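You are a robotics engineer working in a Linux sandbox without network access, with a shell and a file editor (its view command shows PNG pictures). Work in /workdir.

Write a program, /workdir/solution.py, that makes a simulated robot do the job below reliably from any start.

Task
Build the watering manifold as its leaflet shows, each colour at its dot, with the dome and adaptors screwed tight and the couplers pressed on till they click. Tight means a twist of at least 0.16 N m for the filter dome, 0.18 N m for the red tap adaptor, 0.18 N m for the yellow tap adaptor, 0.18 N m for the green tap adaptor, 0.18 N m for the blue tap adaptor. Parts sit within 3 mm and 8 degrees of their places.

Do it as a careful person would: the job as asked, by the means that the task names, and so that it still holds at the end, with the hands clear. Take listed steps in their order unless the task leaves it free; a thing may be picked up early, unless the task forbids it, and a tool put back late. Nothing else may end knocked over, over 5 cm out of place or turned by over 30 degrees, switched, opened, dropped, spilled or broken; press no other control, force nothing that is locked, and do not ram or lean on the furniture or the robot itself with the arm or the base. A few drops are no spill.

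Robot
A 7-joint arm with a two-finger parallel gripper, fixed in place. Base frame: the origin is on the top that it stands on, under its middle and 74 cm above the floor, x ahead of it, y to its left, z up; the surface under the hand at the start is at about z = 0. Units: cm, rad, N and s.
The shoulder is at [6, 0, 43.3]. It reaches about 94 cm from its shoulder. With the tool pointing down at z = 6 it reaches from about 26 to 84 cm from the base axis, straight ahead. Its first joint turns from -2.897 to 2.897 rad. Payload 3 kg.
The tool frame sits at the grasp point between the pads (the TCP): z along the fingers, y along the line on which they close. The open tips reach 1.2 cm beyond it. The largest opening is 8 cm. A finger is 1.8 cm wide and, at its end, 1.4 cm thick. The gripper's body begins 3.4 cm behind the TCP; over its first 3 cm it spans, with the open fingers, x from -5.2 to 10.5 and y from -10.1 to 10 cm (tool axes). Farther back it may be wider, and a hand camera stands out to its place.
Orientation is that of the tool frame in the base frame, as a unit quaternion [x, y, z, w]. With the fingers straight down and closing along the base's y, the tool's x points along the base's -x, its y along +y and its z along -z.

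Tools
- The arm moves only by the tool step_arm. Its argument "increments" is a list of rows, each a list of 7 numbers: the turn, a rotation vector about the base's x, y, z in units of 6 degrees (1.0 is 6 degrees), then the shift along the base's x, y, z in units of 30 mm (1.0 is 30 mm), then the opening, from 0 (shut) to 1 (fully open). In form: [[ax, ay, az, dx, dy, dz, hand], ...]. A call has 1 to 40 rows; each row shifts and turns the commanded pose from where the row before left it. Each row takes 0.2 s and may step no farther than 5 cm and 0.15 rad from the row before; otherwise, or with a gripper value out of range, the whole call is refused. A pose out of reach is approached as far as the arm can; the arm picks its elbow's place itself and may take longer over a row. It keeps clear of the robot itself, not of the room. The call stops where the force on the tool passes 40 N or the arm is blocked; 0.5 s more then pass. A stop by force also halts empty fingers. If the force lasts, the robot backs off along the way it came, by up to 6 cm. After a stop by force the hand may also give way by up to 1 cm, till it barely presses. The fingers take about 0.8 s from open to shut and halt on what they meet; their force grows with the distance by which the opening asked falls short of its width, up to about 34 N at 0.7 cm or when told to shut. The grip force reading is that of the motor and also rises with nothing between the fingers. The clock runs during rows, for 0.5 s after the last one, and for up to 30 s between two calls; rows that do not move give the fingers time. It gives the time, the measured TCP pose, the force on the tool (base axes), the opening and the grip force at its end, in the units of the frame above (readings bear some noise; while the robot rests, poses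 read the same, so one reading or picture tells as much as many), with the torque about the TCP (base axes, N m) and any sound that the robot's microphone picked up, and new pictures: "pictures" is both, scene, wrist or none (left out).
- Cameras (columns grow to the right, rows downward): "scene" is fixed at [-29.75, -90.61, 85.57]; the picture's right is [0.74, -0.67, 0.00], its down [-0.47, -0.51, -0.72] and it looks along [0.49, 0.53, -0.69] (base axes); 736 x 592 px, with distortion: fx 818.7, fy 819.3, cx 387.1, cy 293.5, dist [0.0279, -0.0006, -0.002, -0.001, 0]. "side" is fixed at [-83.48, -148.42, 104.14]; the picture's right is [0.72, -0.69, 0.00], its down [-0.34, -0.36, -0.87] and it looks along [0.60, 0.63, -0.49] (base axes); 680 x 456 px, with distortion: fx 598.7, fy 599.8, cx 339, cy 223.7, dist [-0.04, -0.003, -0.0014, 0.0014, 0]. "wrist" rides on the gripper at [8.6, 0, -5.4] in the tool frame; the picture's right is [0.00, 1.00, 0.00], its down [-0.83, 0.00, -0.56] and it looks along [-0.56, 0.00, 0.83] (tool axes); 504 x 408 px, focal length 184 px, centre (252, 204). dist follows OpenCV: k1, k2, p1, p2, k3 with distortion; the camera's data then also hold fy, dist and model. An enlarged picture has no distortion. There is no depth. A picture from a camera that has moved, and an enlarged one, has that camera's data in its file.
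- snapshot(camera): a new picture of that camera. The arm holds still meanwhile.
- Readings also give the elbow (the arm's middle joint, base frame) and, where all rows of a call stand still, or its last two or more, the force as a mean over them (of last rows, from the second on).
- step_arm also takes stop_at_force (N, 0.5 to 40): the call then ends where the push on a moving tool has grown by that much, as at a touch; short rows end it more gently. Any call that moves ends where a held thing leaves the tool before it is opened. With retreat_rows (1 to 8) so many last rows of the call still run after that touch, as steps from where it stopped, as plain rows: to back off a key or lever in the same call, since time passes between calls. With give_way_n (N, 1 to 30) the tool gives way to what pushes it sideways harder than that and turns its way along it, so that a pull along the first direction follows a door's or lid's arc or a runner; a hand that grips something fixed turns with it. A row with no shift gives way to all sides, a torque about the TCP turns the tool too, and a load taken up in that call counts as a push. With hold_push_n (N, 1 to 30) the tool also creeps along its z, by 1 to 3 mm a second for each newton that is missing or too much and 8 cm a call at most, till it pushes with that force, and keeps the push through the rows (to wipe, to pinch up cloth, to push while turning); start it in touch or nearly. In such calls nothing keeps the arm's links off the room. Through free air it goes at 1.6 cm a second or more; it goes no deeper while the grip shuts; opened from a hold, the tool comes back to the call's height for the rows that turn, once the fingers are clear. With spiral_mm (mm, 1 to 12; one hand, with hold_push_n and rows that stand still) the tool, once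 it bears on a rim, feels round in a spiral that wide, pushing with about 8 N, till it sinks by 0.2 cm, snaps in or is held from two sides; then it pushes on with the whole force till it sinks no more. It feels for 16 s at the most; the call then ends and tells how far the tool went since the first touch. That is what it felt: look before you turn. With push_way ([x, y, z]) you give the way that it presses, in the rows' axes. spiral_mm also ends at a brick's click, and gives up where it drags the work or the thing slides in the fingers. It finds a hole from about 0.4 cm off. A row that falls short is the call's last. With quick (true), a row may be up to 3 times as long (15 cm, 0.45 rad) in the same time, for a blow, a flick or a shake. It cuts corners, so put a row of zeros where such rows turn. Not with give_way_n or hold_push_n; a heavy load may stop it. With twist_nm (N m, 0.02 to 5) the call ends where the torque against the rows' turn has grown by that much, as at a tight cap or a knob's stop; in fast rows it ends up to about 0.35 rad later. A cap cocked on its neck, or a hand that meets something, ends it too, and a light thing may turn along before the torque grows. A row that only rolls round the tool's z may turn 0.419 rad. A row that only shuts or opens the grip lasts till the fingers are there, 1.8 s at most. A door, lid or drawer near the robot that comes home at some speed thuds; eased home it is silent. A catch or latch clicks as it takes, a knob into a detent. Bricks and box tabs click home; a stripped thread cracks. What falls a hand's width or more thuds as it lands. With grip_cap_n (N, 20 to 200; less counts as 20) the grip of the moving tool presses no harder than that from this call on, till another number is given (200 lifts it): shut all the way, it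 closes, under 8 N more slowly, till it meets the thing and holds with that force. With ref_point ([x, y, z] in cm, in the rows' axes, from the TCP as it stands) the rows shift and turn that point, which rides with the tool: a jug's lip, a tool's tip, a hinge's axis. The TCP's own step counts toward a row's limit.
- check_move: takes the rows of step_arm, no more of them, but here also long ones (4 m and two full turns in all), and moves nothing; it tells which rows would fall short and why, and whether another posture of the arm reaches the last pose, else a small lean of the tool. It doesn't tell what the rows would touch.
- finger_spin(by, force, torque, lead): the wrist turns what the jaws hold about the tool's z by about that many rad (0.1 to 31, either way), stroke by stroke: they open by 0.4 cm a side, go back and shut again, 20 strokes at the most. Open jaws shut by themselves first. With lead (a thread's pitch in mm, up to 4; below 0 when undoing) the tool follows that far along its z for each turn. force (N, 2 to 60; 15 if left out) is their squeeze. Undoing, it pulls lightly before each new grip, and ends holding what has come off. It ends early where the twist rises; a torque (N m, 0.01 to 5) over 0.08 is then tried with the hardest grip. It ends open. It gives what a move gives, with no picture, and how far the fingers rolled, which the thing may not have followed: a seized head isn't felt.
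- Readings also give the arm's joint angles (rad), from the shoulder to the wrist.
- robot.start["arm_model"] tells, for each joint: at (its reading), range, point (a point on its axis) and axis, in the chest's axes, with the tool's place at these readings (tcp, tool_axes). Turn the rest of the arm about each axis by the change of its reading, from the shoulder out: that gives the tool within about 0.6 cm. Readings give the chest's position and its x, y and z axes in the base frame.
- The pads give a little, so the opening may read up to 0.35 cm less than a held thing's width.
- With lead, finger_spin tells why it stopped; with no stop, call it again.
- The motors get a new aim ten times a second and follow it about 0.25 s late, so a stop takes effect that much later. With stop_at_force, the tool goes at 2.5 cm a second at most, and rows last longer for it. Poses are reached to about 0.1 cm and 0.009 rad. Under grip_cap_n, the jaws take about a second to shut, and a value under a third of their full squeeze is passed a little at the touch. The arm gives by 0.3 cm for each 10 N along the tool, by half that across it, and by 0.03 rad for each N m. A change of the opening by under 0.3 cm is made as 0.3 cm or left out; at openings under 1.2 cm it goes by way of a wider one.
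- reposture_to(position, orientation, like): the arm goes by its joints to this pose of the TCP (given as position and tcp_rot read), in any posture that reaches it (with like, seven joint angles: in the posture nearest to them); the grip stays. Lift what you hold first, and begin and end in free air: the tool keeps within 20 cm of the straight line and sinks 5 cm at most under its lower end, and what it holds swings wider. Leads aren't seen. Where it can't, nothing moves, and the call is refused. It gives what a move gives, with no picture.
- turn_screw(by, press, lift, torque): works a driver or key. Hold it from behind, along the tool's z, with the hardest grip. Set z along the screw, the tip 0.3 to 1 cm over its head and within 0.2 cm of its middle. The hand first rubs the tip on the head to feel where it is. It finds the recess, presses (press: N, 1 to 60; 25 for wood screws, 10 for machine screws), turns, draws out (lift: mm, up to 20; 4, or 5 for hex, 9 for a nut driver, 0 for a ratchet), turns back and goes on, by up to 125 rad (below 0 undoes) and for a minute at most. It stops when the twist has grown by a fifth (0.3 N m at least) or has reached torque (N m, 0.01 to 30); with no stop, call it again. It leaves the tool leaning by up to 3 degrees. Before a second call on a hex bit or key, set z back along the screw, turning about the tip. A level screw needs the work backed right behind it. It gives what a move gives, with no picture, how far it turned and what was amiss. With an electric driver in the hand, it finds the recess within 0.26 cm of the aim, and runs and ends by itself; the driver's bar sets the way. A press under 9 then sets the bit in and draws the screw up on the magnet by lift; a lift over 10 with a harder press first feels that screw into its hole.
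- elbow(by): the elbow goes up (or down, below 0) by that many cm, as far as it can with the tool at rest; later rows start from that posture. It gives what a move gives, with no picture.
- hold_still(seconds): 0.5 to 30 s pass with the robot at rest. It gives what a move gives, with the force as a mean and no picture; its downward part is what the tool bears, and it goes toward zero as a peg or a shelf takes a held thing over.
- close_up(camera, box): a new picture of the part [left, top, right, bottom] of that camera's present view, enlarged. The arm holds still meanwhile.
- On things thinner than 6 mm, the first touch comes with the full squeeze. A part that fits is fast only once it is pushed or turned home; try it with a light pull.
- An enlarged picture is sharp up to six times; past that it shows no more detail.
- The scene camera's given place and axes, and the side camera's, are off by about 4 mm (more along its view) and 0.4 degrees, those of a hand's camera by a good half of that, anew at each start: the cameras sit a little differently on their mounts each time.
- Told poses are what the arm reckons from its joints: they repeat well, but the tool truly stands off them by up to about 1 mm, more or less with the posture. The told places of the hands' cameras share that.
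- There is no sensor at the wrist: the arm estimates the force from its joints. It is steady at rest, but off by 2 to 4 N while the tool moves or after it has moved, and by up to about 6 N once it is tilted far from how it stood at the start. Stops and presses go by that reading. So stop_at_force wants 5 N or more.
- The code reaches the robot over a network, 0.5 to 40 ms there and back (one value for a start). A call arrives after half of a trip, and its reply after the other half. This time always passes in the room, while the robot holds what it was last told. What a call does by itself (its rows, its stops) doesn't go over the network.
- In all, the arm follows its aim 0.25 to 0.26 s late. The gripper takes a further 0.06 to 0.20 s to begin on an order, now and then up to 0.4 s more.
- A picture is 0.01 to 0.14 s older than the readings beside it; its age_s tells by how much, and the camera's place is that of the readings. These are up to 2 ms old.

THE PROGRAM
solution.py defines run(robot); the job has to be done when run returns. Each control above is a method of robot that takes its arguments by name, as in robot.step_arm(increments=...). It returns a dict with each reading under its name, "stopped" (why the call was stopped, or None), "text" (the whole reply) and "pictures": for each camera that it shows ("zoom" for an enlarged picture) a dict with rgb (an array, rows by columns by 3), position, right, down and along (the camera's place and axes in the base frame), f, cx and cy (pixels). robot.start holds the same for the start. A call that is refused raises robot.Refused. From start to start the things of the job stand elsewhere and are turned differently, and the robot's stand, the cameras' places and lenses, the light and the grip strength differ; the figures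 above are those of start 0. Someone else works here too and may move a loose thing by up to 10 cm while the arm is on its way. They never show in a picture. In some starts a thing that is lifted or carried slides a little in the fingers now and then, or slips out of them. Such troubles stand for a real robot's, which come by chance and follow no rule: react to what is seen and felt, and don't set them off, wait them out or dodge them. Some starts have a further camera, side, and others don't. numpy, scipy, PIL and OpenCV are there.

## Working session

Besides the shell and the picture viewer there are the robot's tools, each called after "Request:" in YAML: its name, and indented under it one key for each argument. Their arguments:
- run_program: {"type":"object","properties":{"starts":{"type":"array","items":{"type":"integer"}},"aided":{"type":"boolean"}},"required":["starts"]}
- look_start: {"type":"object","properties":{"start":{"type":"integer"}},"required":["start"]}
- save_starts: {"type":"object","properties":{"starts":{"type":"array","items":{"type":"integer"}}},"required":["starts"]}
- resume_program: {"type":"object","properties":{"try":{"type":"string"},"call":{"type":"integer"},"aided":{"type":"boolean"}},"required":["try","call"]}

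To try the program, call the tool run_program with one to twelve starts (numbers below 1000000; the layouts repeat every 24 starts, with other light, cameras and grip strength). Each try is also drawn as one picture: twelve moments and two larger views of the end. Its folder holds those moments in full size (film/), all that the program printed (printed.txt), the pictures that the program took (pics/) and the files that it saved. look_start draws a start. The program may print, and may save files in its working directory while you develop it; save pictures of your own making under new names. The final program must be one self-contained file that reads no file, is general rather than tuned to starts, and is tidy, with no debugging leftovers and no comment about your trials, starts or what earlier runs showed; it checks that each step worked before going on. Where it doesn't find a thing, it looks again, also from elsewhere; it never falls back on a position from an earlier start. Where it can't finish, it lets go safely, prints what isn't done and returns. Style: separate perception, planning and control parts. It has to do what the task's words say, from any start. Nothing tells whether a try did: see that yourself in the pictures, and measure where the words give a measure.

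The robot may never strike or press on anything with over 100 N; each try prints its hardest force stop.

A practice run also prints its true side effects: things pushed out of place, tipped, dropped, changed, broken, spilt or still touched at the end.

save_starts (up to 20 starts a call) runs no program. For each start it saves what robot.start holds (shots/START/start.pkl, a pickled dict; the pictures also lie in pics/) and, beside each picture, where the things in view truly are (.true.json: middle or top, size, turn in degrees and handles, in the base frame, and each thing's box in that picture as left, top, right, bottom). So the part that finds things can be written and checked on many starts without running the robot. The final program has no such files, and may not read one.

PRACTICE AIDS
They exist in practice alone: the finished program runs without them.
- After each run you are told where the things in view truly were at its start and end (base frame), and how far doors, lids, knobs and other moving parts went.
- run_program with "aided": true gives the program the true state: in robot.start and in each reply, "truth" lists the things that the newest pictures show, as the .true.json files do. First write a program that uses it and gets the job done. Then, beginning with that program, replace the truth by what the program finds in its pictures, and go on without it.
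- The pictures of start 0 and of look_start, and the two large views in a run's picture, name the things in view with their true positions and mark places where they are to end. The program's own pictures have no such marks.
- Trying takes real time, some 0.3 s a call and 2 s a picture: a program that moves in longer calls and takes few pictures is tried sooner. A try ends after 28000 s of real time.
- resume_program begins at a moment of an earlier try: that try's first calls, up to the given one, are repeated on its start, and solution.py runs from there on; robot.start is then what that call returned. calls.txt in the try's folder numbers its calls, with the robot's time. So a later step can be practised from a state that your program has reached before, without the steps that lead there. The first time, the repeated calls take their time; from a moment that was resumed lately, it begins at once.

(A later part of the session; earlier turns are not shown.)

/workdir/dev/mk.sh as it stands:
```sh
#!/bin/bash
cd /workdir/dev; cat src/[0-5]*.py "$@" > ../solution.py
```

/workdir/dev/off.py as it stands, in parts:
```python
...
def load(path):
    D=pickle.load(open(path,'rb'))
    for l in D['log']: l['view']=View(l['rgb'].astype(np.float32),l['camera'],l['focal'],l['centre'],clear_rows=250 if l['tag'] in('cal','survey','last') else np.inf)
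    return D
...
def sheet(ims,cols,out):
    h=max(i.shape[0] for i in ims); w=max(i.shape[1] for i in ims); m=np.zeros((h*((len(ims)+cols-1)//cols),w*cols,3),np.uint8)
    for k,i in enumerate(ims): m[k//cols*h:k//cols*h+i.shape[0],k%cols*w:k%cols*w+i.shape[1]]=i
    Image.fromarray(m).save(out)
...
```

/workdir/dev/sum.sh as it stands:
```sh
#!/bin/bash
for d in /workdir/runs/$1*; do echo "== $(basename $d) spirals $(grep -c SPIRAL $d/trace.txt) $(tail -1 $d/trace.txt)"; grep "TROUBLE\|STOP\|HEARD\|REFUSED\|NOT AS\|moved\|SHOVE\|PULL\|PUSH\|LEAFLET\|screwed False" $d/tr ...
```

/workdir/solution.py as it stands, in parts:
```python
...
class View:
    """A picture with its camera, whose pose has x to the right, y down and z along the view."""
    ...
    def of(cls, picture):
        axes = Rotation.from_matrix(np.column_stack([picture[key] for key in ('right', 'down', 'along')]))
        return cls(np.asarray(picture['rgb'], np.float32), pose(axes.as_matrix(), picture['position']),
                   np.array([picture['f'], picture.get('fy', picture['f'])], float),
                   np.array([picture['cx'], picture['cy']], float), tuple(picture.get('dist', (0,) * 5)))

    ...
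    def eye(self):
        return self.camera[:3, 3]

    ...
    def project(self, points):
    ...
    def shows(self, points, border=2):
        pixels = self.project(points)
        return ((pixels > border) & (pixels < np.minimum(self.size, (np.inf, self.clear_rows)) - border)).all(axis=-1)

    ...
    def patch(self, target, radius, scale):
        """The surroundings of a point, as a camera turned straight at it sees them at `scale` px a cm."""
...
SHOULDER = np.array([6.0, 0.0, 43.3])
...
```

```bash
cd /workdir/dev; ./mk.sh; ./sum.sh 036; for k in 16 88; do sed -n '/SEAT outlet 4 flow/,/DONE outlet 4 flow/p' ../runs/036_start$k/trace.txt | cut -c1-200; done
```

```text
== 036_start16 spirals 0 1547.1 real 1927 s
 416.9   STOP  6: the torque grew by the amount asked; the commanded pose is now the measured one [ 39.81 -21.96  11.32] [-0.18  0.42 -0.25 
 454.6   manifold moved 0.18
 570.2   PUSH (array([ 52.16, -60.04,   7.6 ]), array([ 0.37,  0.29, -0.88]), array([ 0.08,  5.45, -0.  ]))
 610.8   LEAFLET slid [-3.11  0.45] -91.8 []
1000.3  NOT AS PLANNED w 5.22
== 036_start40 spirals 0 1525.9 real 1887 s
 447.2   STOP  15: F 43 N [ 39.63 -36.09   9.02] [-0.83  0.57  0.01  2.35 -0.03  0.21  0.78]
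 447.9   SHOVE [ 39.62 -36.09   9.03] 
 497.4   PUSH (array([ 53.01, -60.  ,   7.6 ]), array([ 0.37,  0.29, -0.88]), array([ 0.28,  5.49, -0.  ]))
 539.9   LEAFLET slid [-2.74 -0.39] -92.8 []
 944.4  NOT AS PLANNED w 5.22
1454.3   STOP the held thing left the tool; the commanded pose is now the measured one [ 24.76 -45.75   8.  ] [-1.57  0.8   0.3   1.92  0.1 
1454.3 TROUBLE in travel : the part slipped out of the fingers | tool [ 24.76 -45.75   8.  ] w 0.0
== 036_start64 spirals 0 1530.3 real 1833 s
 304.8   STOP  6: the torque grew by the amount asked; the commanded pose is now the measured one [ 39.91 -21.91  11.26] [-0.15  0.42 -0.27 
 381.1 TROUBLE in pick : the fingers did not get the right hold of the part | tool [ 43.94 -56.85   9.36] w 4.2
 433.5   STOP  15: F 44 N [ 39.71 -35.8    9.02] [-0.81  0.57 -0.    2.35  0.    0.21 -0.81]
 434.2   SHOVE [ 39.71 -35.8    9.03] 
 484.0   PUSH (array([ 52.95, -60.02,   7.6 ]), array([ 0.37,  0.29, -0.88]), array([ 0.16,  5.47, -0.  ]))
 528.2   LEAFLET slid [-3.02  0.27] -93.4 []
 741.9   STOP  6: the torque grew by the amount asked; the commanded pose is now the measured one [ 39.68 -29.33   8.63] [-0.32  0.56 -0.26 
 937.3  NOT AS PLANNED w 5.17
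1236.0   STOP  6: the torque grew by the amount asked; the commanded pose is now the measured one [ 39.19 -48.86   8.66] [-0.76  0.75 -0.19 
== 036_start88 spirals 0 1572.2 real 1992 s
 365.0 TROUBLE in pick : the fingers did not get the right hold of the part | tool [ 17.3  -44.78   9.45] w 4.25
 522.1   PUSH (array([ 53.5 , -59.95,   7.6 ]), array([ 0.37,  0.29, -0.88]), array([ 0.23,  5.48, -0.  ]))
 565.5   LEAFLET slid [-2.98 -0.38] -92.1 []
 976.3  NOT AS PLANNED w 5.17
 570.2 SEAT outlet 4 flow insert
 570.2   PUSH (array([ 52.16, -60.04,   7.6 ]), array([ 0.37,  0.29, -0.88]), array([ 0.08,  5.45, -0.  ]))
 610.8   LEAFLET slid [-3.11  0.45] -91.8 []
 610.8  move  insert [ 56.77 -60.67   1.25] t0 m0.62 open 4.2 skew 11 z [ 0.19 -0.   -0.98] cost 5.4 to [ 13.05 -45.83   2.31] 3.2
 620.8   #68 identify  insert [ 56.73 -60.66   1.25] t0 m0.71 d15 err [-0.07  0.04 -0.05] tilt 0 dyaw -0
 628.2  picked w 2.02
 644.5   touch left 0.83 at [ 13.04 -45.85   2.34] lateral [-0.01 -0.02]
 646.9  move  insert [ 13.25 -45.95   1.25] t0 m0.71 open 4.2 skew 0 z [ 0.  0. -1.] cost 0.1
 649.7   #69 identify  insert [ 13.13 -45.99   1.25] t0 m0.67 d16 err [-0.07  0.01 -0.05] tilt 0 dyaw -0
 657.3  picked w 1.19
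 664.1   manifold [ 39.48 -35.3   -0.02] -91.81 n 4 misfit 0.010
 664.1   #70 in hand thought [0.03 0.   1.72] seen [0. 0. 0.] pitch -0.2 m0.41 w1.19 true [0.   0.   0.01] tilt 0
 668.5   touch left 0.87 at [ 39.1  -48.86   9.67] lateral [ 0.03 -0.08]
 672.3   pressed [ 39.1  -48.85   9.62] 
 682.7   pressed [ 39.05 -48.81   9.04] 
 685.2   #71 on seat [-0.   -0.04  0.  ] m0.76 true [ 0.05 -0.11  0.02] tilt 0
 685.2 DONE outlet 4 flow insert
 522.1 SEAT outlet 4 flow insert
 522.1   PUSH (array([ 53.5 , -59.95,   7.6 ]), array([ 0.37,  0.29, -0.88]), array([ 0.23,  5.48, -0.  ]))
 565.5   LEAFLET slid [-2.98 -0.38] -92.1 []
 565.5  move  insert [ 56.83 -60.73   1.25] t0 m0.68 open 4.2 skew 11 z [ 0.19 -0.   -0.98] cost 4.6 to [ 11.85 -54.56   2.31] 3.2
 576.8   #62 identify  insert [ 56.75 -60.68   1.25] t0 m0.71 d16 err [-0.05  0.02 -0.05] tilt 0 dyaw -0
 584.5  picked w 2.02
 599.2   touch left 0.78 at [ 11.85 -54.59   2.29] lateral [ 0.   -0.03]
 601.5  move  insert [ 12.04 -54.7    1.25] t0 m0.71 open 4.2 skew 0 z [ 0.  0. -1.] cost 0.1
 604.2   #63 identify  insert [ 11.98 -54.73   1.25] t0 m0.71 d16 err [-0.02  0.07 -0.05] tilt 0 dyaw -0
 611.8  picked w 1.19
 619.9   manifold [ 39.55 -35.35  -0.02] -91.78 n 4 misfit 0.007
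 619.9   #64 in hand thought [ 0.02 -0.    1.72] seen [0. 0. 0.] pitch -0.1 m0.41 w1.19 true [-0.04 -0.05  0.03] tilt 0
 624.0   touch left 0.84 at [ 39.14 -48.85   9.64] lateral [ 0.   -0.02]
 627.8   pressed [ 39.15 -48.88   9.62] 
 638.8   pressed [ 39.11 -48.85   9.07] 
 641.2   #65 on seat [ 0.03 -0.05 -0.03] m0.55 true [-0.03 -0.06  0.02] tilt 0
 641.2 DONE outlet 4 flow insert
```

View /workdir/runs/036_start16/film.png

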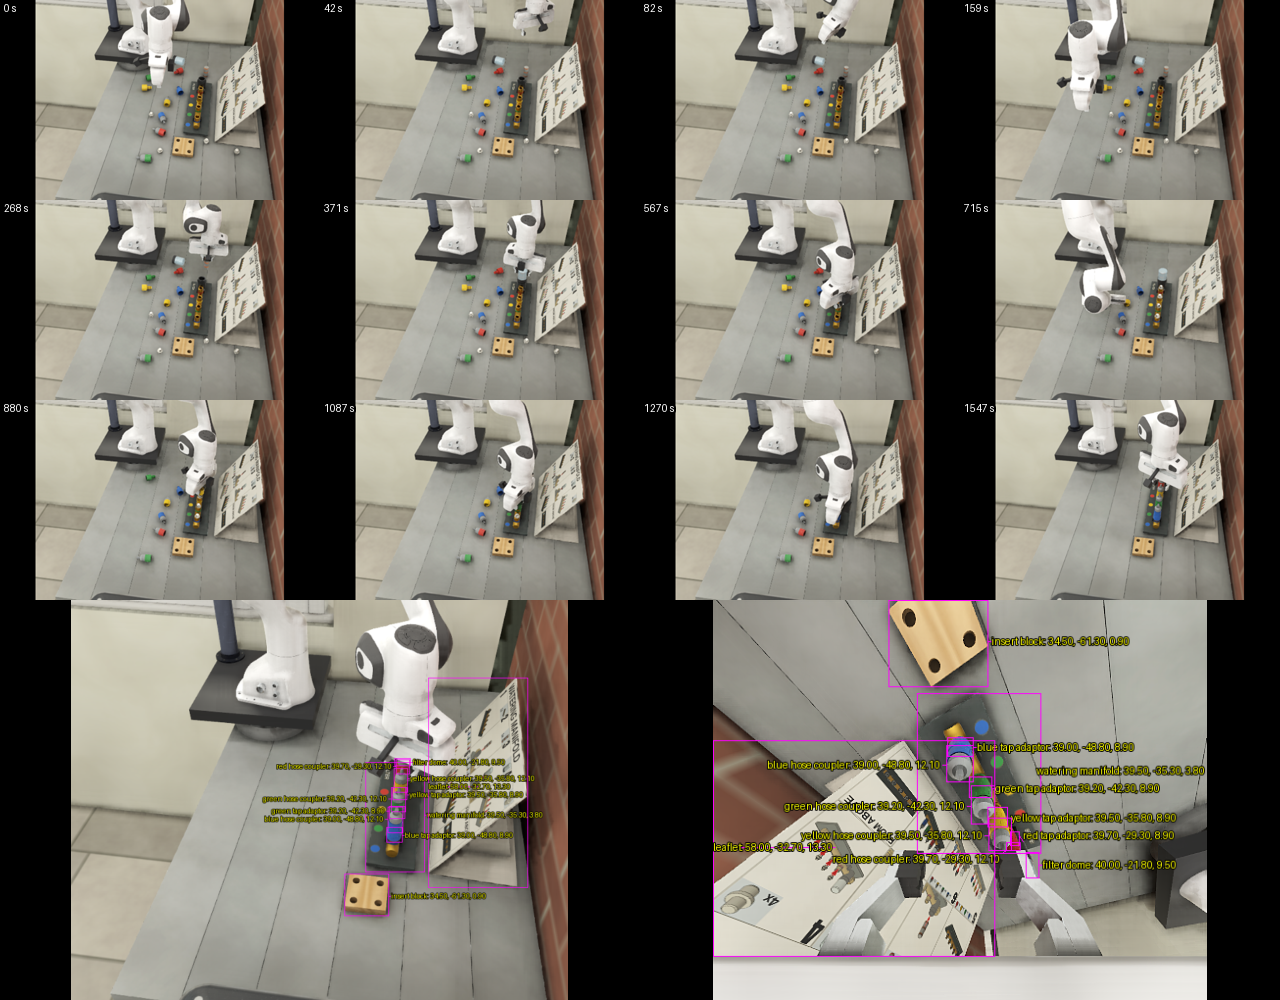

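```bash
cd /workdir/dev; cp -r src src_036; ./mk.sh; python unused.py; awk 'length>120' ../solution.py; grep -c "development harness" ../solution.py; md5sum ../solution.py
```

```text
0
8239e00b3e8546f9252d101e4789651c  ../solution.py
```

Request:
run_program:
  starts: [156,157,158,159,160,161,162,163,164,165,166,167]

```text
start 156: the program ran to its end; ended at 1366 s after 972 calls; force stops 0; side effects: none; picture: runs/037_start156/film.png
truly, at the start (base frame, cm): watering manifold middle [35.9, -38.3, 3.8], turned -178.0 degrees; filter screen middle [57.0, -12.1, 3.0], turned -161.0 degrees; flow insert middle [3.8, -42.9, 1.3], turned -10.0 degrees; flow insert middle [27.3, -27.7, 1.3], turned 124.0 degrees; flow insert middle [10.7, -45.6, 1.3], turned 32.0 degrees; flow insert middle [-3.6, -38.1, 1.3], turned 8.0 degrees; filter dome middle [68.1, -29.5, 2.4], turned 89.0 degrees; red tap adaptor middle [60.3, -21.5, 1.6], turned 56.0 degrees; red hose coupler middle [17.8, -16.3, 1.5], turned -175.0 degrees; yellow tap adaptor middle [38.9, -16.0, 1.6], turned -37.0 degrees; yellow hose coupler middle [30.0, -14.7, 1.5], turned 134.0 degrees; green tap adaptor middle [77.3, -27.2, 1.6], turned 15.0 degrees; green hose coupler middle [5.7, -23.4, 1.5], turned 105.0 degrees; blue tap adaptor middle [45.0, -24.3, 2.5], turned 105.0 degrees; blue hose coupler middle [19.8, -24.1, 3.0], turned 85.0 degrees; insert block middle [8.7, -34.5, 0.9], turned -180.0 degrees
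truly, at the end (base frame, cm): watering manifold middle [35.9, -38.2, 3.8], turned -179.0 degrees; filter screen middle [49.5, -38.0, 9.0], turned 48.0 degrees; filter dome middle [49.4, -38.0, 9.5], turned -60.0 degrees; red tap adaptor middle [41.9, -38.2, 8.9], turned -166.0 degrees; red hose coupler middle [41.9, -38.2, 12.1], turned -51.0 degrees; yellow tap adaptor middle [35.4, -38.2, 8.9], turned -43.0 degrees; yellow hose coupler middle [35.4, -38.2, 12.1], turned -6.0 degrees; green tap adaptor middle [28.9, -38.3, 8.9], turned -141.0 degrees; green hose coupler middle [28.9, -38.3, 12.1], turned -19.0 degrees; blue tap adaptor middle [22.4, -38.4, 8.9], turned 0.0 degrees; blue hose coupler middle [22.4, -38.4, 12.1], turned -20.0 degrees; insert block middle [8.7, -34.5, 0.9], turned -180.0 degrees; leaflet middle [38.4, -57.0, 13.3], turned 180.0 degrees
The manifold is built.

start 157: the program ran to its end; ended at 1690 s after 1158 calls; force stops 0; side effects: none; picture: runs/037_start157/film.png
truly, at the start (base frame, cm): watering manifold middle [35.7, 40.5, 3.8], turned 179.0 degrees; filter screen middle [3.2, 29.0, 3.0], turned 93.0 degrees; flow insert middle [59.8, 25.9, 1.3], turned -6.0 degrees; flow insert middle [66.0, 48.2, 1.1], turned 178.0 degrees; flow insert middle [65.5, 27.0, 1.3], turned 26.0 degrees; flow insert middle [71.7, 25.1, 1.3], turned -145.0 degrees; filter dome middle [11.5, 34.5, 2.4], turned -148.0 degrees; red tap adaptor middle [18.3, 10.0, 1.6], turned -163.0 degrees; red hose coupler middle [47.4, 16.6, 1.5], turned -141.0 degrees; yellow tap adaptor middle [22.1, 21.7, 1.6], turned 141.0 degrees; yellow hose coupler middle [30.4, 24.0, 1.5], turned -56.0 degrees; green tap adaptor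 middle [-5.8, 26.6, 1.6], turned 17.0 degrees; green hose coupler middle [61.8, 13.5, 3.0], turned -113.0 degrees; blue tap adaptor middle [11.3, 25.2, 1.6], turned -74.0 degrees; blue hose coupler middle [37.0, 16.3, 1.5], turned 85.0 degrees; insert block middle [61.2, 40.9, 0.9], turned -2.0 degrees
truly, at the end (base frame, cm): watering manifold middle [35.7, 40.2, 3.8], turned 179.0 degrees; filter screen middle [49.2, 40.0, 9.0], turned 63.0 degrees; flow insert middle [41.8, 40.1, 7.5], turned 53.0 degrees; flow insert middle [35.3, 40.2, 7.5], turned 149.0 degrees; flow insert middle [28.8, 40.3, 7.5], turned 70.0 degrees; flow insert middle [22.2, 40.4, 7.5], turned -118.0 degrees; filter dome middle [49.2, 40.0, 9.5], turned 71.0 degrees; red tap adaptor middle [41.7, 40.1, 8.9], turned -166.0 degrees; red hose coupler middle [41.7, 40.1, 12.1], turned -45.0 degrees; yellow tap adaptor middle [35.2, 40.2, 8.9], turned -133.0 degrees; yellow hose coupler middle [35.2, 40.2, 12.1], turned -69.0 degrees; green tap adaptor middle [28.7, 40.3, 8.9], turned -163.0 degrees; green hose coupler middle [28.7, 40.3, 12.1], turned -83.0 degrees; blue tap adaptor middle [22.2, 40.4, 8.9], turned 55.0 degrees; blue hose coupler middle [22.2, 40.4, 12.1], turned -24.0 degrees; leaflet middle [34.8, 57.9, 13.3], turned 0.0 degrees
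The manifold is built.

start 158: the program ran to its end; ended at 1658 s after 1070 calls; force stops 2, the hardest at 51 N; side effects: none; picture: runs/037_start158/film.png
truly, at the start (base frame, cm): watering manifold middle [40.9, 26.0, 3.8], turned -89.0 degrees; filter screen middle [45.5, 52.4, 3.0], turned 74.0 degrees; flow insert middle [19.3, 5.2, 1.3], turned -162.0 degrees; flow insert middle [24.0, -11.4, 1.3], turned -97.0 degrees; flow insert middle [48.1, 0.2, 1.3], turned -18.0 degrees; flow insert middle [48.3, -5.6, 1.3], turned 82.0 degrees; filter dome middle [37.8, 57.8, 3.2], turned 142.0 degrees; red tap adaptor middle [25.7, 54.0, 1.6], turned -172.0 degrees; red hose coupler middle [18.1, -6.3, 1.5], turned 88.0 degrees; yellow tap adaptor middle [28.6, 44.6, 1.6], turned 99.0 degrees; yellow hose coupler middle [29.7, 25.8, 1.5], turned -79.0 degrees; green tap adaptor middle [21.0, 62.8, 1.6], turned 158.0 degrees; green hose coupler middle [40.5, -16.8, 1.5], turned 28.0 degrees; blue tap adaptor middle [18.7, 42.4, 1.6], turned -149.0 degrees; blue hose coupler middle [25.6, 7.4, 1.5], turned 60.0 degrees; leaflet middle [57.9, 25.2, 13.3], turned -90.0 degrees
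truly, at the end (base frame, cm): watering manifold middle [40.8, 26.0, 3.8], turned -89.0 degrees; filter screen middle [40.7, 39.4, 9.0], turned -15.0 degrees; flow insert middle [40.9, 25.5, 7.5], turned -13.0 degrees; flow insert middle [41.0, 12.5, 7.5], turned 82.0 degrees; flow insert middle [40.8, 32.0, 7.5], turned -140.0 degrees; flow insert middle [40.9, 19.0, 7.5], turned 141.0 degrees; filter dome middle [40.7, 39.5, 9.5], turned 155.0 degrees; red tap adaptor middle [40.7, 32.0, 8.9], turned 152.0 degrees; red hose coupler middle [40.7, 32.0, 12.1], turned 28.0 degrees; yellow tap adaptor middle [40.8, 25.5, 8.9], turned -28.0 degrees; yellow hose coupler middle [40.8, 25.5, 12.1], turned 95.0 degrees; green tap adaptor middle [40.9, 19.0, 8.9], turned -88.0 degrees; green hose coupler middle [40.9, 19.0, 12.1], turned 105.0 degrees; blue tap adaptor middle [41.0, 12.5, 8.9], turned 174.0 degrees; blue hose coupler middle [41.0, 12.5, 12.1], turned 47.0 degrees; leaflet middle [57.9, 25.2, 13.3], turned -90.0 degrees
The manifold is built.

start 159: the program ran to its end; ended at 1583 s after 1071 calls; force stops 1, the hardest at 40 N; side effects: none; picture: runs/037_start159/film.png
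truly, at the start (base frame, cm): watering manifold middle [50.1, 0.4, 3.8], turned 54.0 degrees; filter screen middle [43.0, 18.3, 3.0], turned 62.0 degrees; flow insert middle [36.6, -22.0, 1.3], turned -77.0 degrees; flow insert middle [30.2, -35.0, 1.3], turned -150.0 degrees; flow insert middle [19.0, -38.3, 1.3], turned 165.0 degrees; flow insert middle [33.2, -17.7, 1.3], turned 162.0 degrees; filter dome middle [68.5, 18.3, 2.4], turned -37.0 degrees; red tap adaptor middle [44.7, 31.8, 1.6], turned 128.0 degrees; red hose coupler middle [13.9, -18.2, 1.5], turned 140.0 degrees; yellow tap adaptor middle [39.0, 9.8, 1.6], turned 69.0 degrees; yellow hose coupler middle [24.8, -0.1, 1.5], turned 20.0 degrees; green tap adaptor middle [51.1, 26.4, 1.6], turned 11.0 degrees; green hose coupler middle [7.6, -28.4, 1.5], turned 135.0 degrees; blue tap adaptor middle [45.1, 12.7, 2.5], turned 126.0 degrees; blue hose coupler middle [18.2, -11.0, 1.5], turned -81.0 degrees; insert block middle [23.5, -25.3, 0.9], turned -135.0 degrees
truly, at the end (base frame, cm): watering manifold middle [50.1, 0.5, 3.8], turned 54.0 degrees; filter screen middle [42.1, -10.4, 9.0], turned 122.0 degrees; flow insert middle [50.4, 0.9, 7.5], turned -33.0 degrees; flow insert middle [54.2, 6.2, 7.5], turned 60.0 degrees; flow insert middle [58.1, 11.4, 7.5], turned 44.0 degrees; flow insert middle [46.6, -4.3, 7.5], turned -86.0 degrees; filter dome middle [42.1, -10.4, 9.5], turned 23.0 degrees; red tap adaptor middle [46.5, -4.4, 8.9], turned -100.0 degrees; red hose coupler middle [46.5, -4.4, 12.1], turned -69.0 degrees; yellow tap adaptor middle [50.4, 0.9, 8.9], turned -139.0 degrees; yellow hose coupler middle [50.4, 0.9, 12.1], turned -136.0 degrees; green tap adaptor middle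 [54.2, 6.1, 8.9], turned 62.0 degrees; green hose coupler middle [54.2, 6.1, 12.1], turned -86.0 degrees; blue tap adaptor middle [58.0, 11.4, 8.9], turned -112.0 degrees; blue hose coupler middle [58.0, 11.4, 12.1], turned -90.0 degrees; leaflet middle [56.9, -23.8, 13.3], turned -136.0 degrees
The manifold is built.

start 160: the program ran to its end; ended at 1520 s after 1019 calls; force stops 0; side effects: none; picture: runs/037_start160/film.png
truly, at the start (base frame, cm): watering manifold middle [39.5, -35.4, 3.8], turned -92.0 degrees; filter screen middle [41.8, -9.9, 3.0], turned -179.0 degrees; flow insert middle [24.9, -64.9, 1.3], turned -176.0 degrees; flow insert middle [17.4, -44.8, 1.3], turned 22.0 degrees; flow insert middle [56.8, -60.7, 1.3], turned 165.0 degrees; flow insert middle [44.0, -57.0, 1.3], turned 51.0 degrees; filter dome middle [25.7, -1.0, 2.4], turned -17.0 degrees; red tap adaptor middle [26.4, -10.2, 1.6], turned -136.0 degrees; red hose coupler middle [22.6, -54.5, 1.5], turned 162.0 degrees; yellow tap adaptor middle [11.7, -26.2, 1.6], turned 14.0 degrees; yellow hose coupler middle [23.8, -34.4, 1.5], turned 91.0 degrees; green tap adaptor middle [12.2, -17.4, 1.6], turned 32.0 degrees; green hose coupler middle [18.9, -69.5, 1.5], turned -177.0 degrees; blue tap adaptor middle [28.8, -25.7, 1.6], turned 116.0 degrees; blue hose coupler middle [23.4, -46.9, 1.5], turned -66.0 degrees; insert block middle [34.5, -61.3, 0.9], turned -90.0 degrees
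truly, at the end (base frame, cm): watering manifold middle [39.5, -35.4, 3.8], turned -92.0 degrees; filter screen middle [40.0, -21.9, 9.0], turned 116.0 degrees; flow insert middle [39.3, -42.4, 7.5], turned -85.0 degrees; flow insert middle [39.7, -29.4, 7.5], turned 141.0 degrees; flow insert middle [39.0, -48.9, 7.5], turned 108.0 degrees; flow insert middle [39.5, -35.9, 7.5], turned 80.0 degrees; filter dome middle [39.9, -21.9, 9.5], turned 147.0 degrees; red tap adaptor middle [39.7, -29.4, 8.9], turned -46.0 degrees; red hose coupler middle [39.7, -29.4, 12.1], turned -30.0 degrees; yellow tap adaptor middle [39.5, -35.9, 8.9], turned -58.0 degrees; yellow hose coupler middle [39.5, -35.9, 12.1], turned -120.0 degrees; green tap adaptor middle [39.2, -42.4, 8.9], turned -66.0 degrees; green hose coupler middle [39.2, -42.4, 12.1], turned -30.0 degrees; blue tap adaptor middle [39.0, -48.9, 8.9], turned 163.0 degrees; blue hose coupler middle [39.0, -48.9, 12.1], turned -15.0 degrees; insert block middle [34.5, -61.3, 0.9], turned -90.0 degrees
The manifold is built.

start 161: the program ran to its end; ended at 891 s after 446 calls; force stops 0; side effects: none; picture: runs/037_start161/film.png
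truly, at the start (base frame, cm): watering manifold middle [40.9, -32.9, 3.8], turned -89.0 degrees; filter screen middle [16.1, -36.3, 3.0], turned -18.0 degrees; flow insert middle [52.1, -62.8, 1.3], turned -56.0 degrees; flow insert middle [32.0, -48.9, 1.3], turned -34.0 degrees; flow insert middle [26.6, -60.3, 1.3], turned -77.0 degrees; flow insert middle [33.7, -79.1, 1.3], turned 82.0 degrees; filter dome middle [45.5, 6.1, 2.4], turned -14.0 degrees; red tap adaptor middle [20.8, -9.0, 1.6], turned 169.0 degrees; red hose coupler middle [14.8, -54.2, 3.0], turned -173.0 degrees; yellow tap adaptor middle [30.0, -25.5, 1.6], turned -7.0 degrees; yellow hose coupler middle [25.1, -41.9, 1.5], turned -104.0 degrees; green tap adaptor middle [18.3, 2.3, 1.6], turned 163.0 degrees; green hose coupler middle [20.0, -71.0, 1.5], turned 116.0 degrees; blue tap adaptor middle [22.4, -17.9, 2.5], turned -154.0 degrees; blue hose coupler middle [13.4, -46.0, 1.5], turned 113.0 degrees; leaflet middle [57.9, -34.8, 13.3], turned -90.0 degrees
truly, at the end (base frame, cm): watering manifold middle [40.9, -32.8, 3.8], turned -89.0 degrees; filter screen middle [40.8, -19.4, 9.0], turned -19.0 degrees; flow insert middle [41.0, -39.9, 7.6], turned -16.0 degrees; flow insert middle [40.8, -26.9, 7.6], turned -79.0 degrees; flow insert middle [40.9, -33.4, 7.6], turned -48.0 degrees; flow insert middle [39.2, -86.2, 1.3], turned 80.0 degrees; filter dome middle [40.7, -19.3, 9.5], turned -145.0 degrees; red tap adaptor middle [20.8, -9.0, 1.6], turned 169.0 degrees; red hose coupler middle [14.8, -54.2, 3.0], turned -173.0 degrees; yellow tap adaptor middle [30.0, -25.5, 1.6], turned -7.0 degrees; yellow hose coupler middle [25.1, -41.9, 1.5], turned -104.0 degrees;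 green tap adaptor middle [18.3, 2.3, 1.6], turned 163.0 degrees; green hose coupler middle [20.0, -71.0, 1.5], turned 116.0 degrees; blue tap adaptor middle [22.4, -17.9, 2.5], turned -154.0 degrees; blue hose coupler middle [13.4, -46.0, 1.5], turned 113.0 degrees; insert block middle [34.5, -61.3, 0.9], turned -90.0 degrees
Stopped, because outlet 4 flow insert: the part cannot be grasped. Not done: outlet 4 flow insert, red tap adaptor, yellow tap adaptor, green tap adaptor, blue tap adaptor, red hose coupler, yellow hose coupler, green hose coupler, blue hose coupler.

start 162: the program ran to its end; ended at 1630 s after 1101 calls; force stops 0; side effects: none; picture: runs/037_start162/film.png
truly, at the start (base frame, cm): watering manifold middle [39.2, -34.0, 3.8], turned -96.0 degrees; filter screen middle [25.7, -25.0, 3.0], turned 63.0 degrees; flow insert middle [26.9, -32.7, 1.3], turned 180.0 degrees; flow insert middle [26.8, -66.2, 1.3], turned -27.0 degrees; flow insert middle [9.4, -58.2, 1.3], turned 90.0 degrees; flow insert middle [46.0, -68.8, 1.3], turned 15.0 degrees; filter dome middle [40.6, -2.6, 2.4], turned -148.0 degrees; red tap adaptor middle [21.9, -8.5, 1.6], turned 102.0 degrees; red hose coupler middle [15.1, -51.3, 1.5], turned 71.0 degrees; yellow tap adaptor middle [14.4, -27.2, 1.6], turned 164.0 degrees; yellow hose coupler middle [23.3, -37.1, 1.5], turned 2.0 degrees; green tap adaptor middle [25.8, 8.7, 1.6], turned 55.0 degrees; green hose coupler middle [32.9, -73.7, 1.5], turned -17.0 degrees; blue tap adaptor middle [16.7, -17.1, 1.6], turned 88.0 degrees; blue hose coupler middle [26.1, -51.4, 1.5], turned -111.0 degrees; insert block middle [34.5, -61.3, 0.9], turned -90.0 degrees
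truly, at the end (base frame, cm): watering manifold middle [39.2, -33.8, 3.8], turned -96.0 degrees; filter screen middle [40.6, -20.3, 9.0], turned 30.0 degrees; flow insert middle [39.9, -27.9, 7.5], turned -107.0 degrees; flow insert middle [39.2, -34.3, 7.5], turned 33.0 degrees; flow insert middle [37.8, -47.2, 7.5], turned 149.0 degrees; flow insert middle [38.5, -40.8, 7.5], turned 41.0 degrees; filter dome middle [40.7, -20.3, 9.5], turned -149.0 degrees; red tap adaptor middle [39.9, -27.8, 8.9], turned -43.0 degrees; red hose coupler middle [39.9, -27.8, 12.1], turned -1.0 degrees; yellow tap adaptor middle [39.2, -34.3, 8.9], turned -74.0 degrees; yellow hose coupler middle [39.2, -34.3, 12.1], turned -36.0 degrees; green tap adaptor middle [38.5, -40.7, 8.9], turned -97.0 degrees; green hose coupler middle [38.5, -40.7, 12.1], turned -24.0 degrees; blue tap adaptor middle [37.8, -47.2, 8.9], turned -53.0 degrees; blue hose coupler middle [37.8, -47.2, 12.1], turned -45.0 degrees; leaflet middle [57.8, -37.9, 13.3], turned -90.0 degrees
The manifold is built.

start 163: the program ran to its end; ended at 1566 s after 1034 calls; force stops 1, the hardest at 47 N; side effects: none; picture: runs/037_start163/film.png
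truly, at the start (base frame, cm): watering manifold middle [40.5, 18.5, 3.8], turned -88.0 degrees; filter screen middle [14.2, 46.3, 3.0], turned 79.0 degrees; flow insert middle [18.9, 8.3, 1.3], turned 13.0 degrees; flow insert middle [41.3, -3.7, 1.3], turned -79.0 degrees; flow insert middle [30.1, 2.3, 1.3], turned 141.0 degrees; flow insert middle [46.7, -9.4, 1.3], turned 132.0 degrees; filter dome middle [38.4, 44.3, 2.4], turned -92.0 degrees; red tap adaptor middle [22.9, 43.3, 1.6], turned 84.0 degrees; red hose coupler middle [24.4, -13.4, 3.0], turned 154.0 degrees; yellow tap adaptor middle [28.1, 33.1, 1.6], turned -130.0 degrees; yellow hose coupler middle [18.6, 16.0, 1.5], turned 178.0 degrees; green tap adaptor middle [38.8, 60.6, 1.6], turned -41.0 degrees; green hose coupler middle [34.5, -21.2, 1.5], turned -19.0 degrees; blue hose coupler middle [23.8, 0.3, 1.5], turned 130.0 degrees; leaflet middle [57.9, 15.2, 13.3], turned -90.0 degrees; insert block middle [34.5, -11.3, 0.9], turned -90.0 degrees
truly, at the end (base frame, cm): watering manifold middle [40.5, 18.4, 3.8], turned -88.0 degrees; filter screen middle [40.0, 32.0, 9.0], turned -10.0 degrees; flow insert middle [41.0, 5.0, 7.5], turned -123.0 degrees; flow insert middle [40.5, 18.0, 7.5], turned -5.0 degrees; flow insert middle [40.3, 24.4, 7.5], turned -129.0 degrees; flow insert middle [40.8, 11.5, 7.5], turned -169.0 degrees; filter dome middle [40.0, 31.9, 9.5], turned 3.0 degrees; red tap adaptor middle [40.3, 24.4, 8.9], turned 153.0 degrees; red hose coupler middle [40.3, 24.4, 12.1], turned -40.0 degrees; yellow tap adaptor middle [40.5, 17.9, 8.9], turned 66.0 degrees; yellow hose coupler middle [40.5, 17.9, 12.1], turned 54.0 degrees; green tap adaptor middle [40.7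, 11.5, 8.9], turned -45.0 degrees; green hose coupler middle [40.7, 11.5, 12.1], turned -167.0 degrees; blue tap adaptor middle [41.0, 5.0, 8.9], turned 5.0 degrees; blue hose coupler middle [41.0, 5.0, 12.1], turned -125.0 degrees; leaflet middle [57.9, 15.2, 13.3], turned -90.0 degrees
truly, parts that move: rubbish wheelie bin lid turns from 0 (shut) to 110 (open) degrees: -0 at the start, -0 to -0 on the way, -0 at the end
The manifold is built.

start 164: the program ran to its end; ended at 1557 s after 1082 calls; force stops 0; side effects: none; picture: runs/037_start164/film.png
truly, at the start (base frame, cm): watering manifold middle [34.5, 40.5, 3.8], turned -2.0 degrees; filter screen middle [41.0, 10.7, 3.0], turned -39.0 degrees; flow insert middle [41.8, 31.6, 1.3], turned -166.0 degrees; flow insert middle [51.5, 29.2, 1.3], turned -20.0 degrees; flow insert middle [63.6, 52.9, 1.3], turned 137.0 degrees; flow insert middle [60.3, 45.9, 1.3], turned 46.0 degrees; filter dome middle [1.2, 44.2, 2.4], turned -155.0 degrees; red tap adaptor middle [10.1, 41.6, 1.6], turned -79.0 degrees; red hose coupler middle [64.5, 22.1, 3.0], turned -122.0 degrees; yellow tap adaptor middle [35.0, 19.4, 1.6], turned 117.0 degrees; yellow hose coupler middle [46.4, 21.5, 1.5], turned -76.0 degrees; green tap adaptor middle [-6.9, 29.0, 1.6], turned -165.0 degrees; green hose coupler middle [71.0, 35.2, 1.5], turned -73.0 degrees; blue tap adaptor middle [29.4, 28.5, 1.6], turned 151.0 degrees; blue hose coupler middle [50.4, 14.2, 3.0], turned -71.0 degrees; leaflet middle [34.8, 57.9, 13.3], turned 0.0 degrees
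truly, at the end (base frame, cm): watering manifold middle [34.4, 40.5, 3.8], turned -2.0 degrees; filter screen middle [20.9, 41.0, 9.0], turned -116.0 degrees; flow insert middle [28.5, 40.8, 7.5], turned 148.0 degrees; flow insert middle [35.0, 40.5, 7.5], turned 9.0 degrees; flow insert middle [48.0, 40.1, 7.5], turned 136.0 degrees; flow insert middle [41.5, 40.3, 7.5], turned 45.0 degrees; filter dome middle [20.9, 41.0, 9.5], turned -111.0 degrees; red tap adaptor middle [28.4, 40.7, 8.9], turned 62.0 degrees; red hose coupler middle [28.4, 40.7, 12.1], turned -77.0 degrees; yellow tap adaptor middle [34.9, 40.5, 8.9], turned 86.0 degrees; yellow hose coupler middle [34.9, 40.5, 12.1], turned 19.0 degrees; green tap adaptor middle [41.4, 40.3, 8.9], turned -116.0 degrees; green hose coupler middle [41.4, 40.3, 12.1], turned -149.0 degrees; blue tap adaptor middle [47.9, 40.0, 8.9], turned -41.0 degrees; blue hose coupler middle [47.9, 40.0, 12.1], turned 19.0 degrees; leaflet middle [34.8, 57.9, 13.3], turned 0.0 degrees
The manifold is built.

start 165: the program ran to its end; ended at 1807 s after 1229 calls; force stops 0; side effects: none; picture: runs/037_start165/film.png
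truly, at the start (base frame, cm): watering manifold middle [36.7, -30.7, 3.8], turned -90.0 degrees; filter screen middle [27.8, -39.1, 3.0], turned 3.0 degrees; flow insert middle [21.8, -58.8, 1.3], turned 98.0 degrees; flow insert middle [52.4, -70.1, 1.3], turned 116.0 degrees; flow insert middle [24.9, -49.1, 1.3], turned 30.0 degrees; flow insert middle [37.4, -52.9, 1.3], turned 163.0 degrees; filter dome middle [42.1, 2.8, 2.4], turned 96.0 degrees; red tap adaptor middle [19.3, -7.0, 1.6], turned 16.0 degrees; red hose coupler middle [14.5, -65.3, 1.5], turned -110.0 degrees; yellow tap adaptor middle [10.8, -38.1, 1.6], turned -126.0 degrees; yellow hose coupler middle [21.3, -38.6, 1.5], turned -27.0 degrees; green tap adaptor middle [27.6, 3.2, 1.6], turned -62.0 degrees; green hose coupler middle [27.8, -77.6, 1.5], turned -42.0 degrees; blue tap adaptor middle [20.8, -27.0, 1.6], turned -139.0 degrees; blue hose coupler middle [19.1, -49.8, 1.5], turned -86.0 degrees; leaflet middle [57.4, -27.1, 13.3], turned -92.0 degrees
truly, at the end (base frame, cm): watering manifold middle [36.7, -30.6, 3.8], turned -90.0 degrees; filter screen middle [36.8, -17.2, 9.0], turned 2.0 degrees; flow insert middle [36.8, -37.7, 7.5], turned 157.0 degrees; flow insert middle [36.8, -44.2, 7.5], turned 11.0 degrees; flow insert middle [36.8, -24.7, 7.5], turned 14.0 degrees; flow insert middle [36.8, -31.2, 7.5], turned -153.0 degrees; filter dome middle [36.7, -17.1, 9.5], turned 161.0 degrees; red tap adaptor middle [36.7, -24.6, 8.9], turned 137.0 degrees; red hose coupler middle [36.7, -24.6, 12.1], turned 39.0 degrees; yellow tap adaptor middle [36.7, -31.1, 8.9], turned -35.0 degrees; yellow hose coupler middle [36.7, -31.1, 12.1], turned -39.0 degrees; green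 tap adaptor middle [36.7, -37.6, 8.9], turned 1.0 degrees; green hose coupler middle [36.7, -37.6, 12.1], turned -104.0 degrees; blue tap adaptor middle [36.7, -44.1, 8.9], turned -60.0 degrees; blue hose coupler middle [36.7, -44.1, 12.1], turned 90.0 degrees; insert block middle [34.5, -61.3, 0.9], turned -90.0 degrees
The manifold is built.

start 166: the program ran to its end; ended at 1564 s after 1044 calls; force stops 2, the hardest at 45 N; side effects: none; picture: runs/037_start166/film.png
truly, at the start (base frame, cm): watering manifold middle [53.7, -3.5, 3.8], turned -134.0 degrees; filter screen middle [70.2, 17.0, 3.0], turned -43.0 degrees; flow insert middle [37.3, -26.1, 1.3], turned -94.0 degrees; flow insert middle [44.7, 9.8, 1.3], turned -88.0 degrees; flow insert middle [35.8, -15.4, 1.3], turned -18.0 degrees; flow insert middle [20.3, -22.6, 1.3], turned -43.0 degrees; filter dome middle [55.9, 24.6, 2.4], turned -56.0 degrees; red tap adaptor middle [67.4, 23.9, 1.6], turned 76.0 degrees; red hose coupler middle [31.5, -6.0, 1.5], turned -175.0 degrees; yellow tap adaptor middle [41.4, 27.6, 1.6], turned -147.0 degrees; yellow hose coupler middle [41.5, 2.4, 1.5], turned -144.0 degrees; green tap adaptor middle [71.0, 33.4, 1.6], turned 47.0 degrees; green hose coupler middle [24.0, 6.6, 1.5], turned 164.0 degrees; blue tap adaptor middle [42.0, 16.7, 1.6], turned 31.0 degrees; blue hose coupler middle [33.7, 10.4, 1.5], turned 59.0 degrees; leaflet middle [65.8, -16.0, 13.3], turned -135.0 degrees
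truly, at the end (base frame, cm): watering manifold middle [53.7, -3.6, 3.8], turned -134.0 degrees; filter screen middle [63.0, 6.0, 9.0], turned -102.0 degrees; flow insert middle [53.4, -4.0, 7.5], turned -50.0 degrees; flow insert middle [57.9, 0.7, 7.5], turned -120.0 degrees; flow insert middle [44.3, -13.3, 7.5], turned -79.0 degrees; flow insert middle [48.9, -8.7, 7.5], turned 91.0 degrees; filter dome middle [63.1, 6.1, 9.5], turned -161.0 degrees; red tap adaptor middle [57.9, 0.7, 8.9], turned -128.0 degrees; red hose coupler middle [57.9, 0.7, 12.1], turned -23.0 degrees; yellow tap adaptor middle [53.3, -4.0, 8.9], turned -12.0 degrees; yellow hose coupler middle [53.3, -4.0, 12.1], turned 59.0 degrees; green tap adaptor middle [48.8, -8.6, 8.9], turned -143.0 degrees; green hose coupler middle [48.8, -8.6, 12.1], turned 111.0 degrees; blue tap adaptor middle [44.3, -13.3, 8.9], turned -117.0 degrees; blue hose coupler middle [44.3, -13.3, 12.1], turned 134.0 degrees; leaflet middle [65.8, -16.0, 13.3], turned -135.0 degrees
The manifold is built.

start 167: the program ran to its end; ended at 1551 s after 1053 calls; force stops 0; side effects: none; picture: runs/037_start167/film.png
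truly, at the start (base frame, cm): watering manifold middle [39.3, -32.1, 3.8], turned -88.0 degrees; filter screen middle [22.6, -31.5, 3.0], turned -3.0 degrees; flow insert middle [27.1, -52.5, 1.3], turned -103.0 degrees; flow insert middle [22.9, -67.1, 1.3], turned 79.0 degrees; flow insert middle [38.6, -53.0, 1.0], turned 14.0 degrees; flow insert middle [28.8, -33.4, 1.3], turned -22.0 degrees; filter dome middle [42.0, 9.4, 2.4], turned -23.0 degrees; red tap adaptor middle [31.9, -9.2, 1.6], turned 50.0 degrees; red hose coupler middle [23.5, -58.9, 3.0], turned -146.0 degrees; yellow tap adaptor middle [24.9, -22.6, 1.6], turned 99.0 degrees; yellow hose coupler middle [16.0, -31.1, 1.5], turned 94.0 degrees; green tap adaptor middle [22.2, -8.2, 1.6], turned -82.0 degrees; green hose coupler middle [14.2, -67.2, 1.5], turned 66.0 degrees; blue tap adaptor middle [6.0, -15.0, 1.6], turned 103.0 degrees; blue hose coupler middle [12.3, -41.3, 1.5], turned -61.0 degrees; leaflet middle [57.4, -37.9, 13.3], turned -91.0 degrees
truly, at the end (base frame, cm): watering manifold middle [39.3, -32.0, 3.8], turned -88.0 degrees; filter screen middle [38.8, -18.5, 9.0], turned -49.0 degrees; flow insert middle [39.6, -39.0, 7.5], turned -59.0 degrees; flow insert middle [39.8, -45.5, 7.5], turned 137.0 degrees; flow insert middle [39.4, -32.5, 7.5], turned -12.0 degrees; flow insert middle [39.1, -26.0, 7.5], turned -37.0 degrees; filter dome middle [38.8, -18.5, 9.5], turned 81.0 degrees; red tap adaptor middle [39.1, -26.0, 8.9], turned -67.0 degrees; red hose coupler middle [39.1, -26.0, 12.1], turned -102.0 degrees; yellow tap adaptor middle [39.3, -32.5, 8.9], turned -85.0 degrees; yellow hose coupler middle [39.3, -32.5, 12.1], turned -87.0 degrees; green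 tap adaptor middle [39.5, -39.0, 8.9], turned -31.0 degrees; green hose coupler middle [39.5, -39.0, 12.1], turned -127.0 degrees; blue tap adaptor middle [39.8, -45.5, 8.9], turned 160.0 degrees; blue hose coupler middle [39.8, -45.5, 12.1], turned -135.0 degrees; leaflet middle [57.4, -37.9, 13.3], turned -91.0 degrees
The manifold is built.
```

View /workdir/runs/037_start161/film.png

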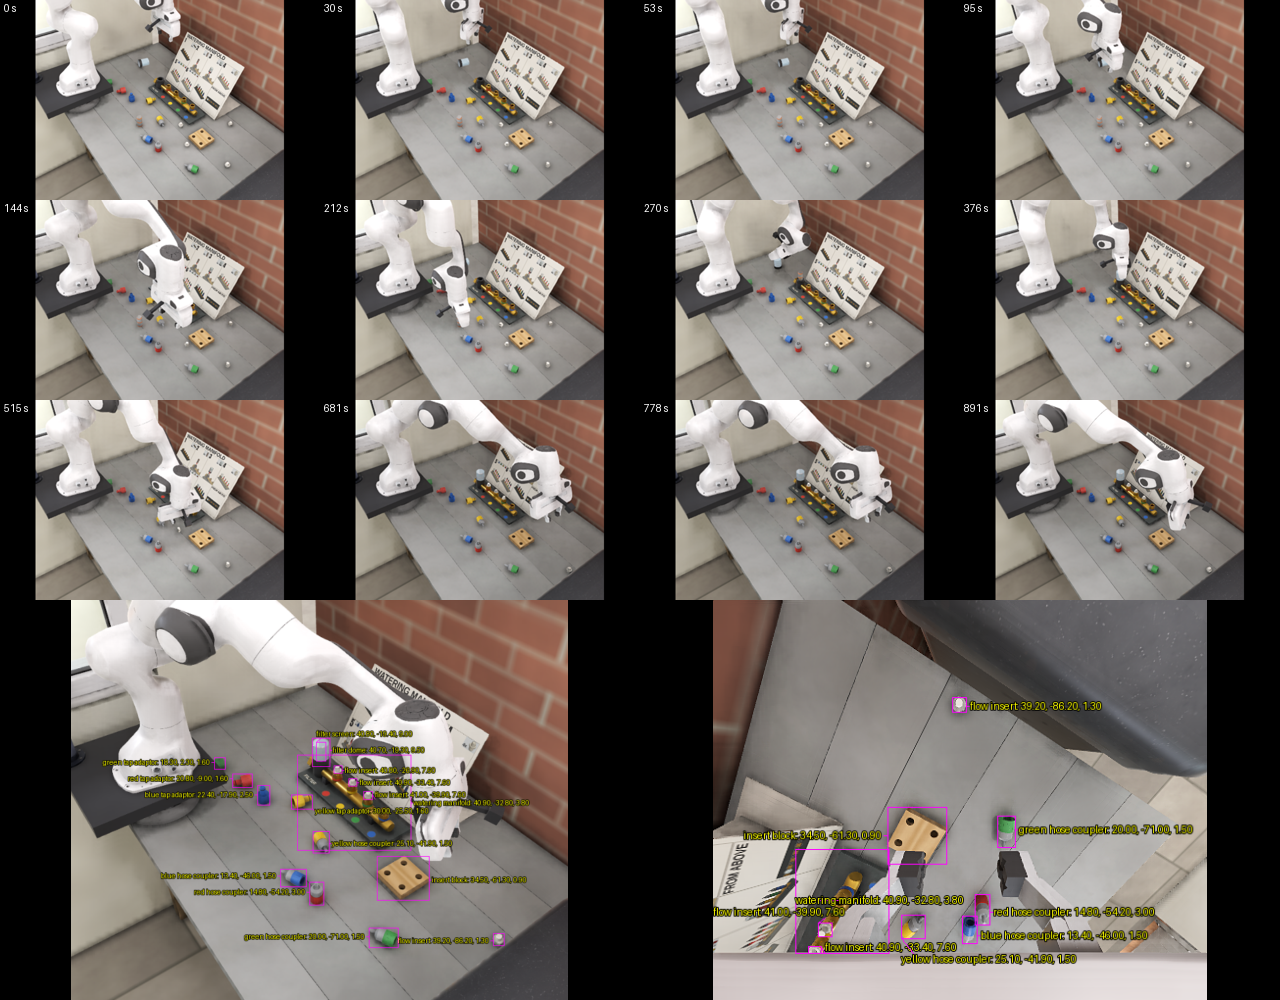

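```bash
cd /workdir/dev; md5sum ../solution.py; cat > t78.py <<'E'
from off import *
import json,os
R='/workdir/runs/037_start161/pics/'
old,new=np.array([33.7,-79.1,1.3]),np.array([39.2,-86.2,1.3])
print('from the shoulder',np.linalg.norm(old-SHOULDER),np.linalg.norm(new-SHOULDER))
ims=[]
for f in sorted(glob.glob(R+'*_wrist.json')):
    j=json.load(open(f)); print(j) if not ims and f.endswith('000_wrist.json') else None
    j=j.get('camera',j) if isinstance(j.get('camera'),dict) else j
    try: v=View.of(dict(j,rgb=np.array(Image.open(f[:-5]+'.png').convert('RGB'))))
    except Exception as e: print('ERR',e,list(j)); break
    v.clear_rows=250
    if v.shows(np.array([old,new]),4).all() and np.linalg.norm(v.eye-new)<62:
        p=v.patch((old+new)/2,9,12); im=np.ascontiguousarray(np.nan_to_num(p.rgb).clip(0,255).astype(np.uint8))
        for q,c in ((old,(0,255,0)),(new,(255,0,255))): cv2.circle(im,tuple(p.project(q).astype(int)),26,c,1)
        cv2.putText(im,os.path.basename(f)[:3]+' eye z%.0f'%v.eye[2],(3,14),0,.5,(255,255,0)); ims.append(im)
print(len(ims)); ims and sheet(ims[:12],6,'m1.png')
E
python t78.py | cut -c1-400
```

```text
8239e00b3e8546f9252d101e4789651c  ../solution.py
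from the shoulder 93.74486652611971 101.47255786664688
{'position': [36.77, -17.35, 37.22], 'right': [0.005, 1.0, 0.0018], 'down': [0.8239, -0.0052, 0.5667], 'along': [0.5667, -0.0013, -0.8239], 'f': 183.7, 'cx': 252.0, 'cy': 204.0, 'age_s': 0.047}
12
```

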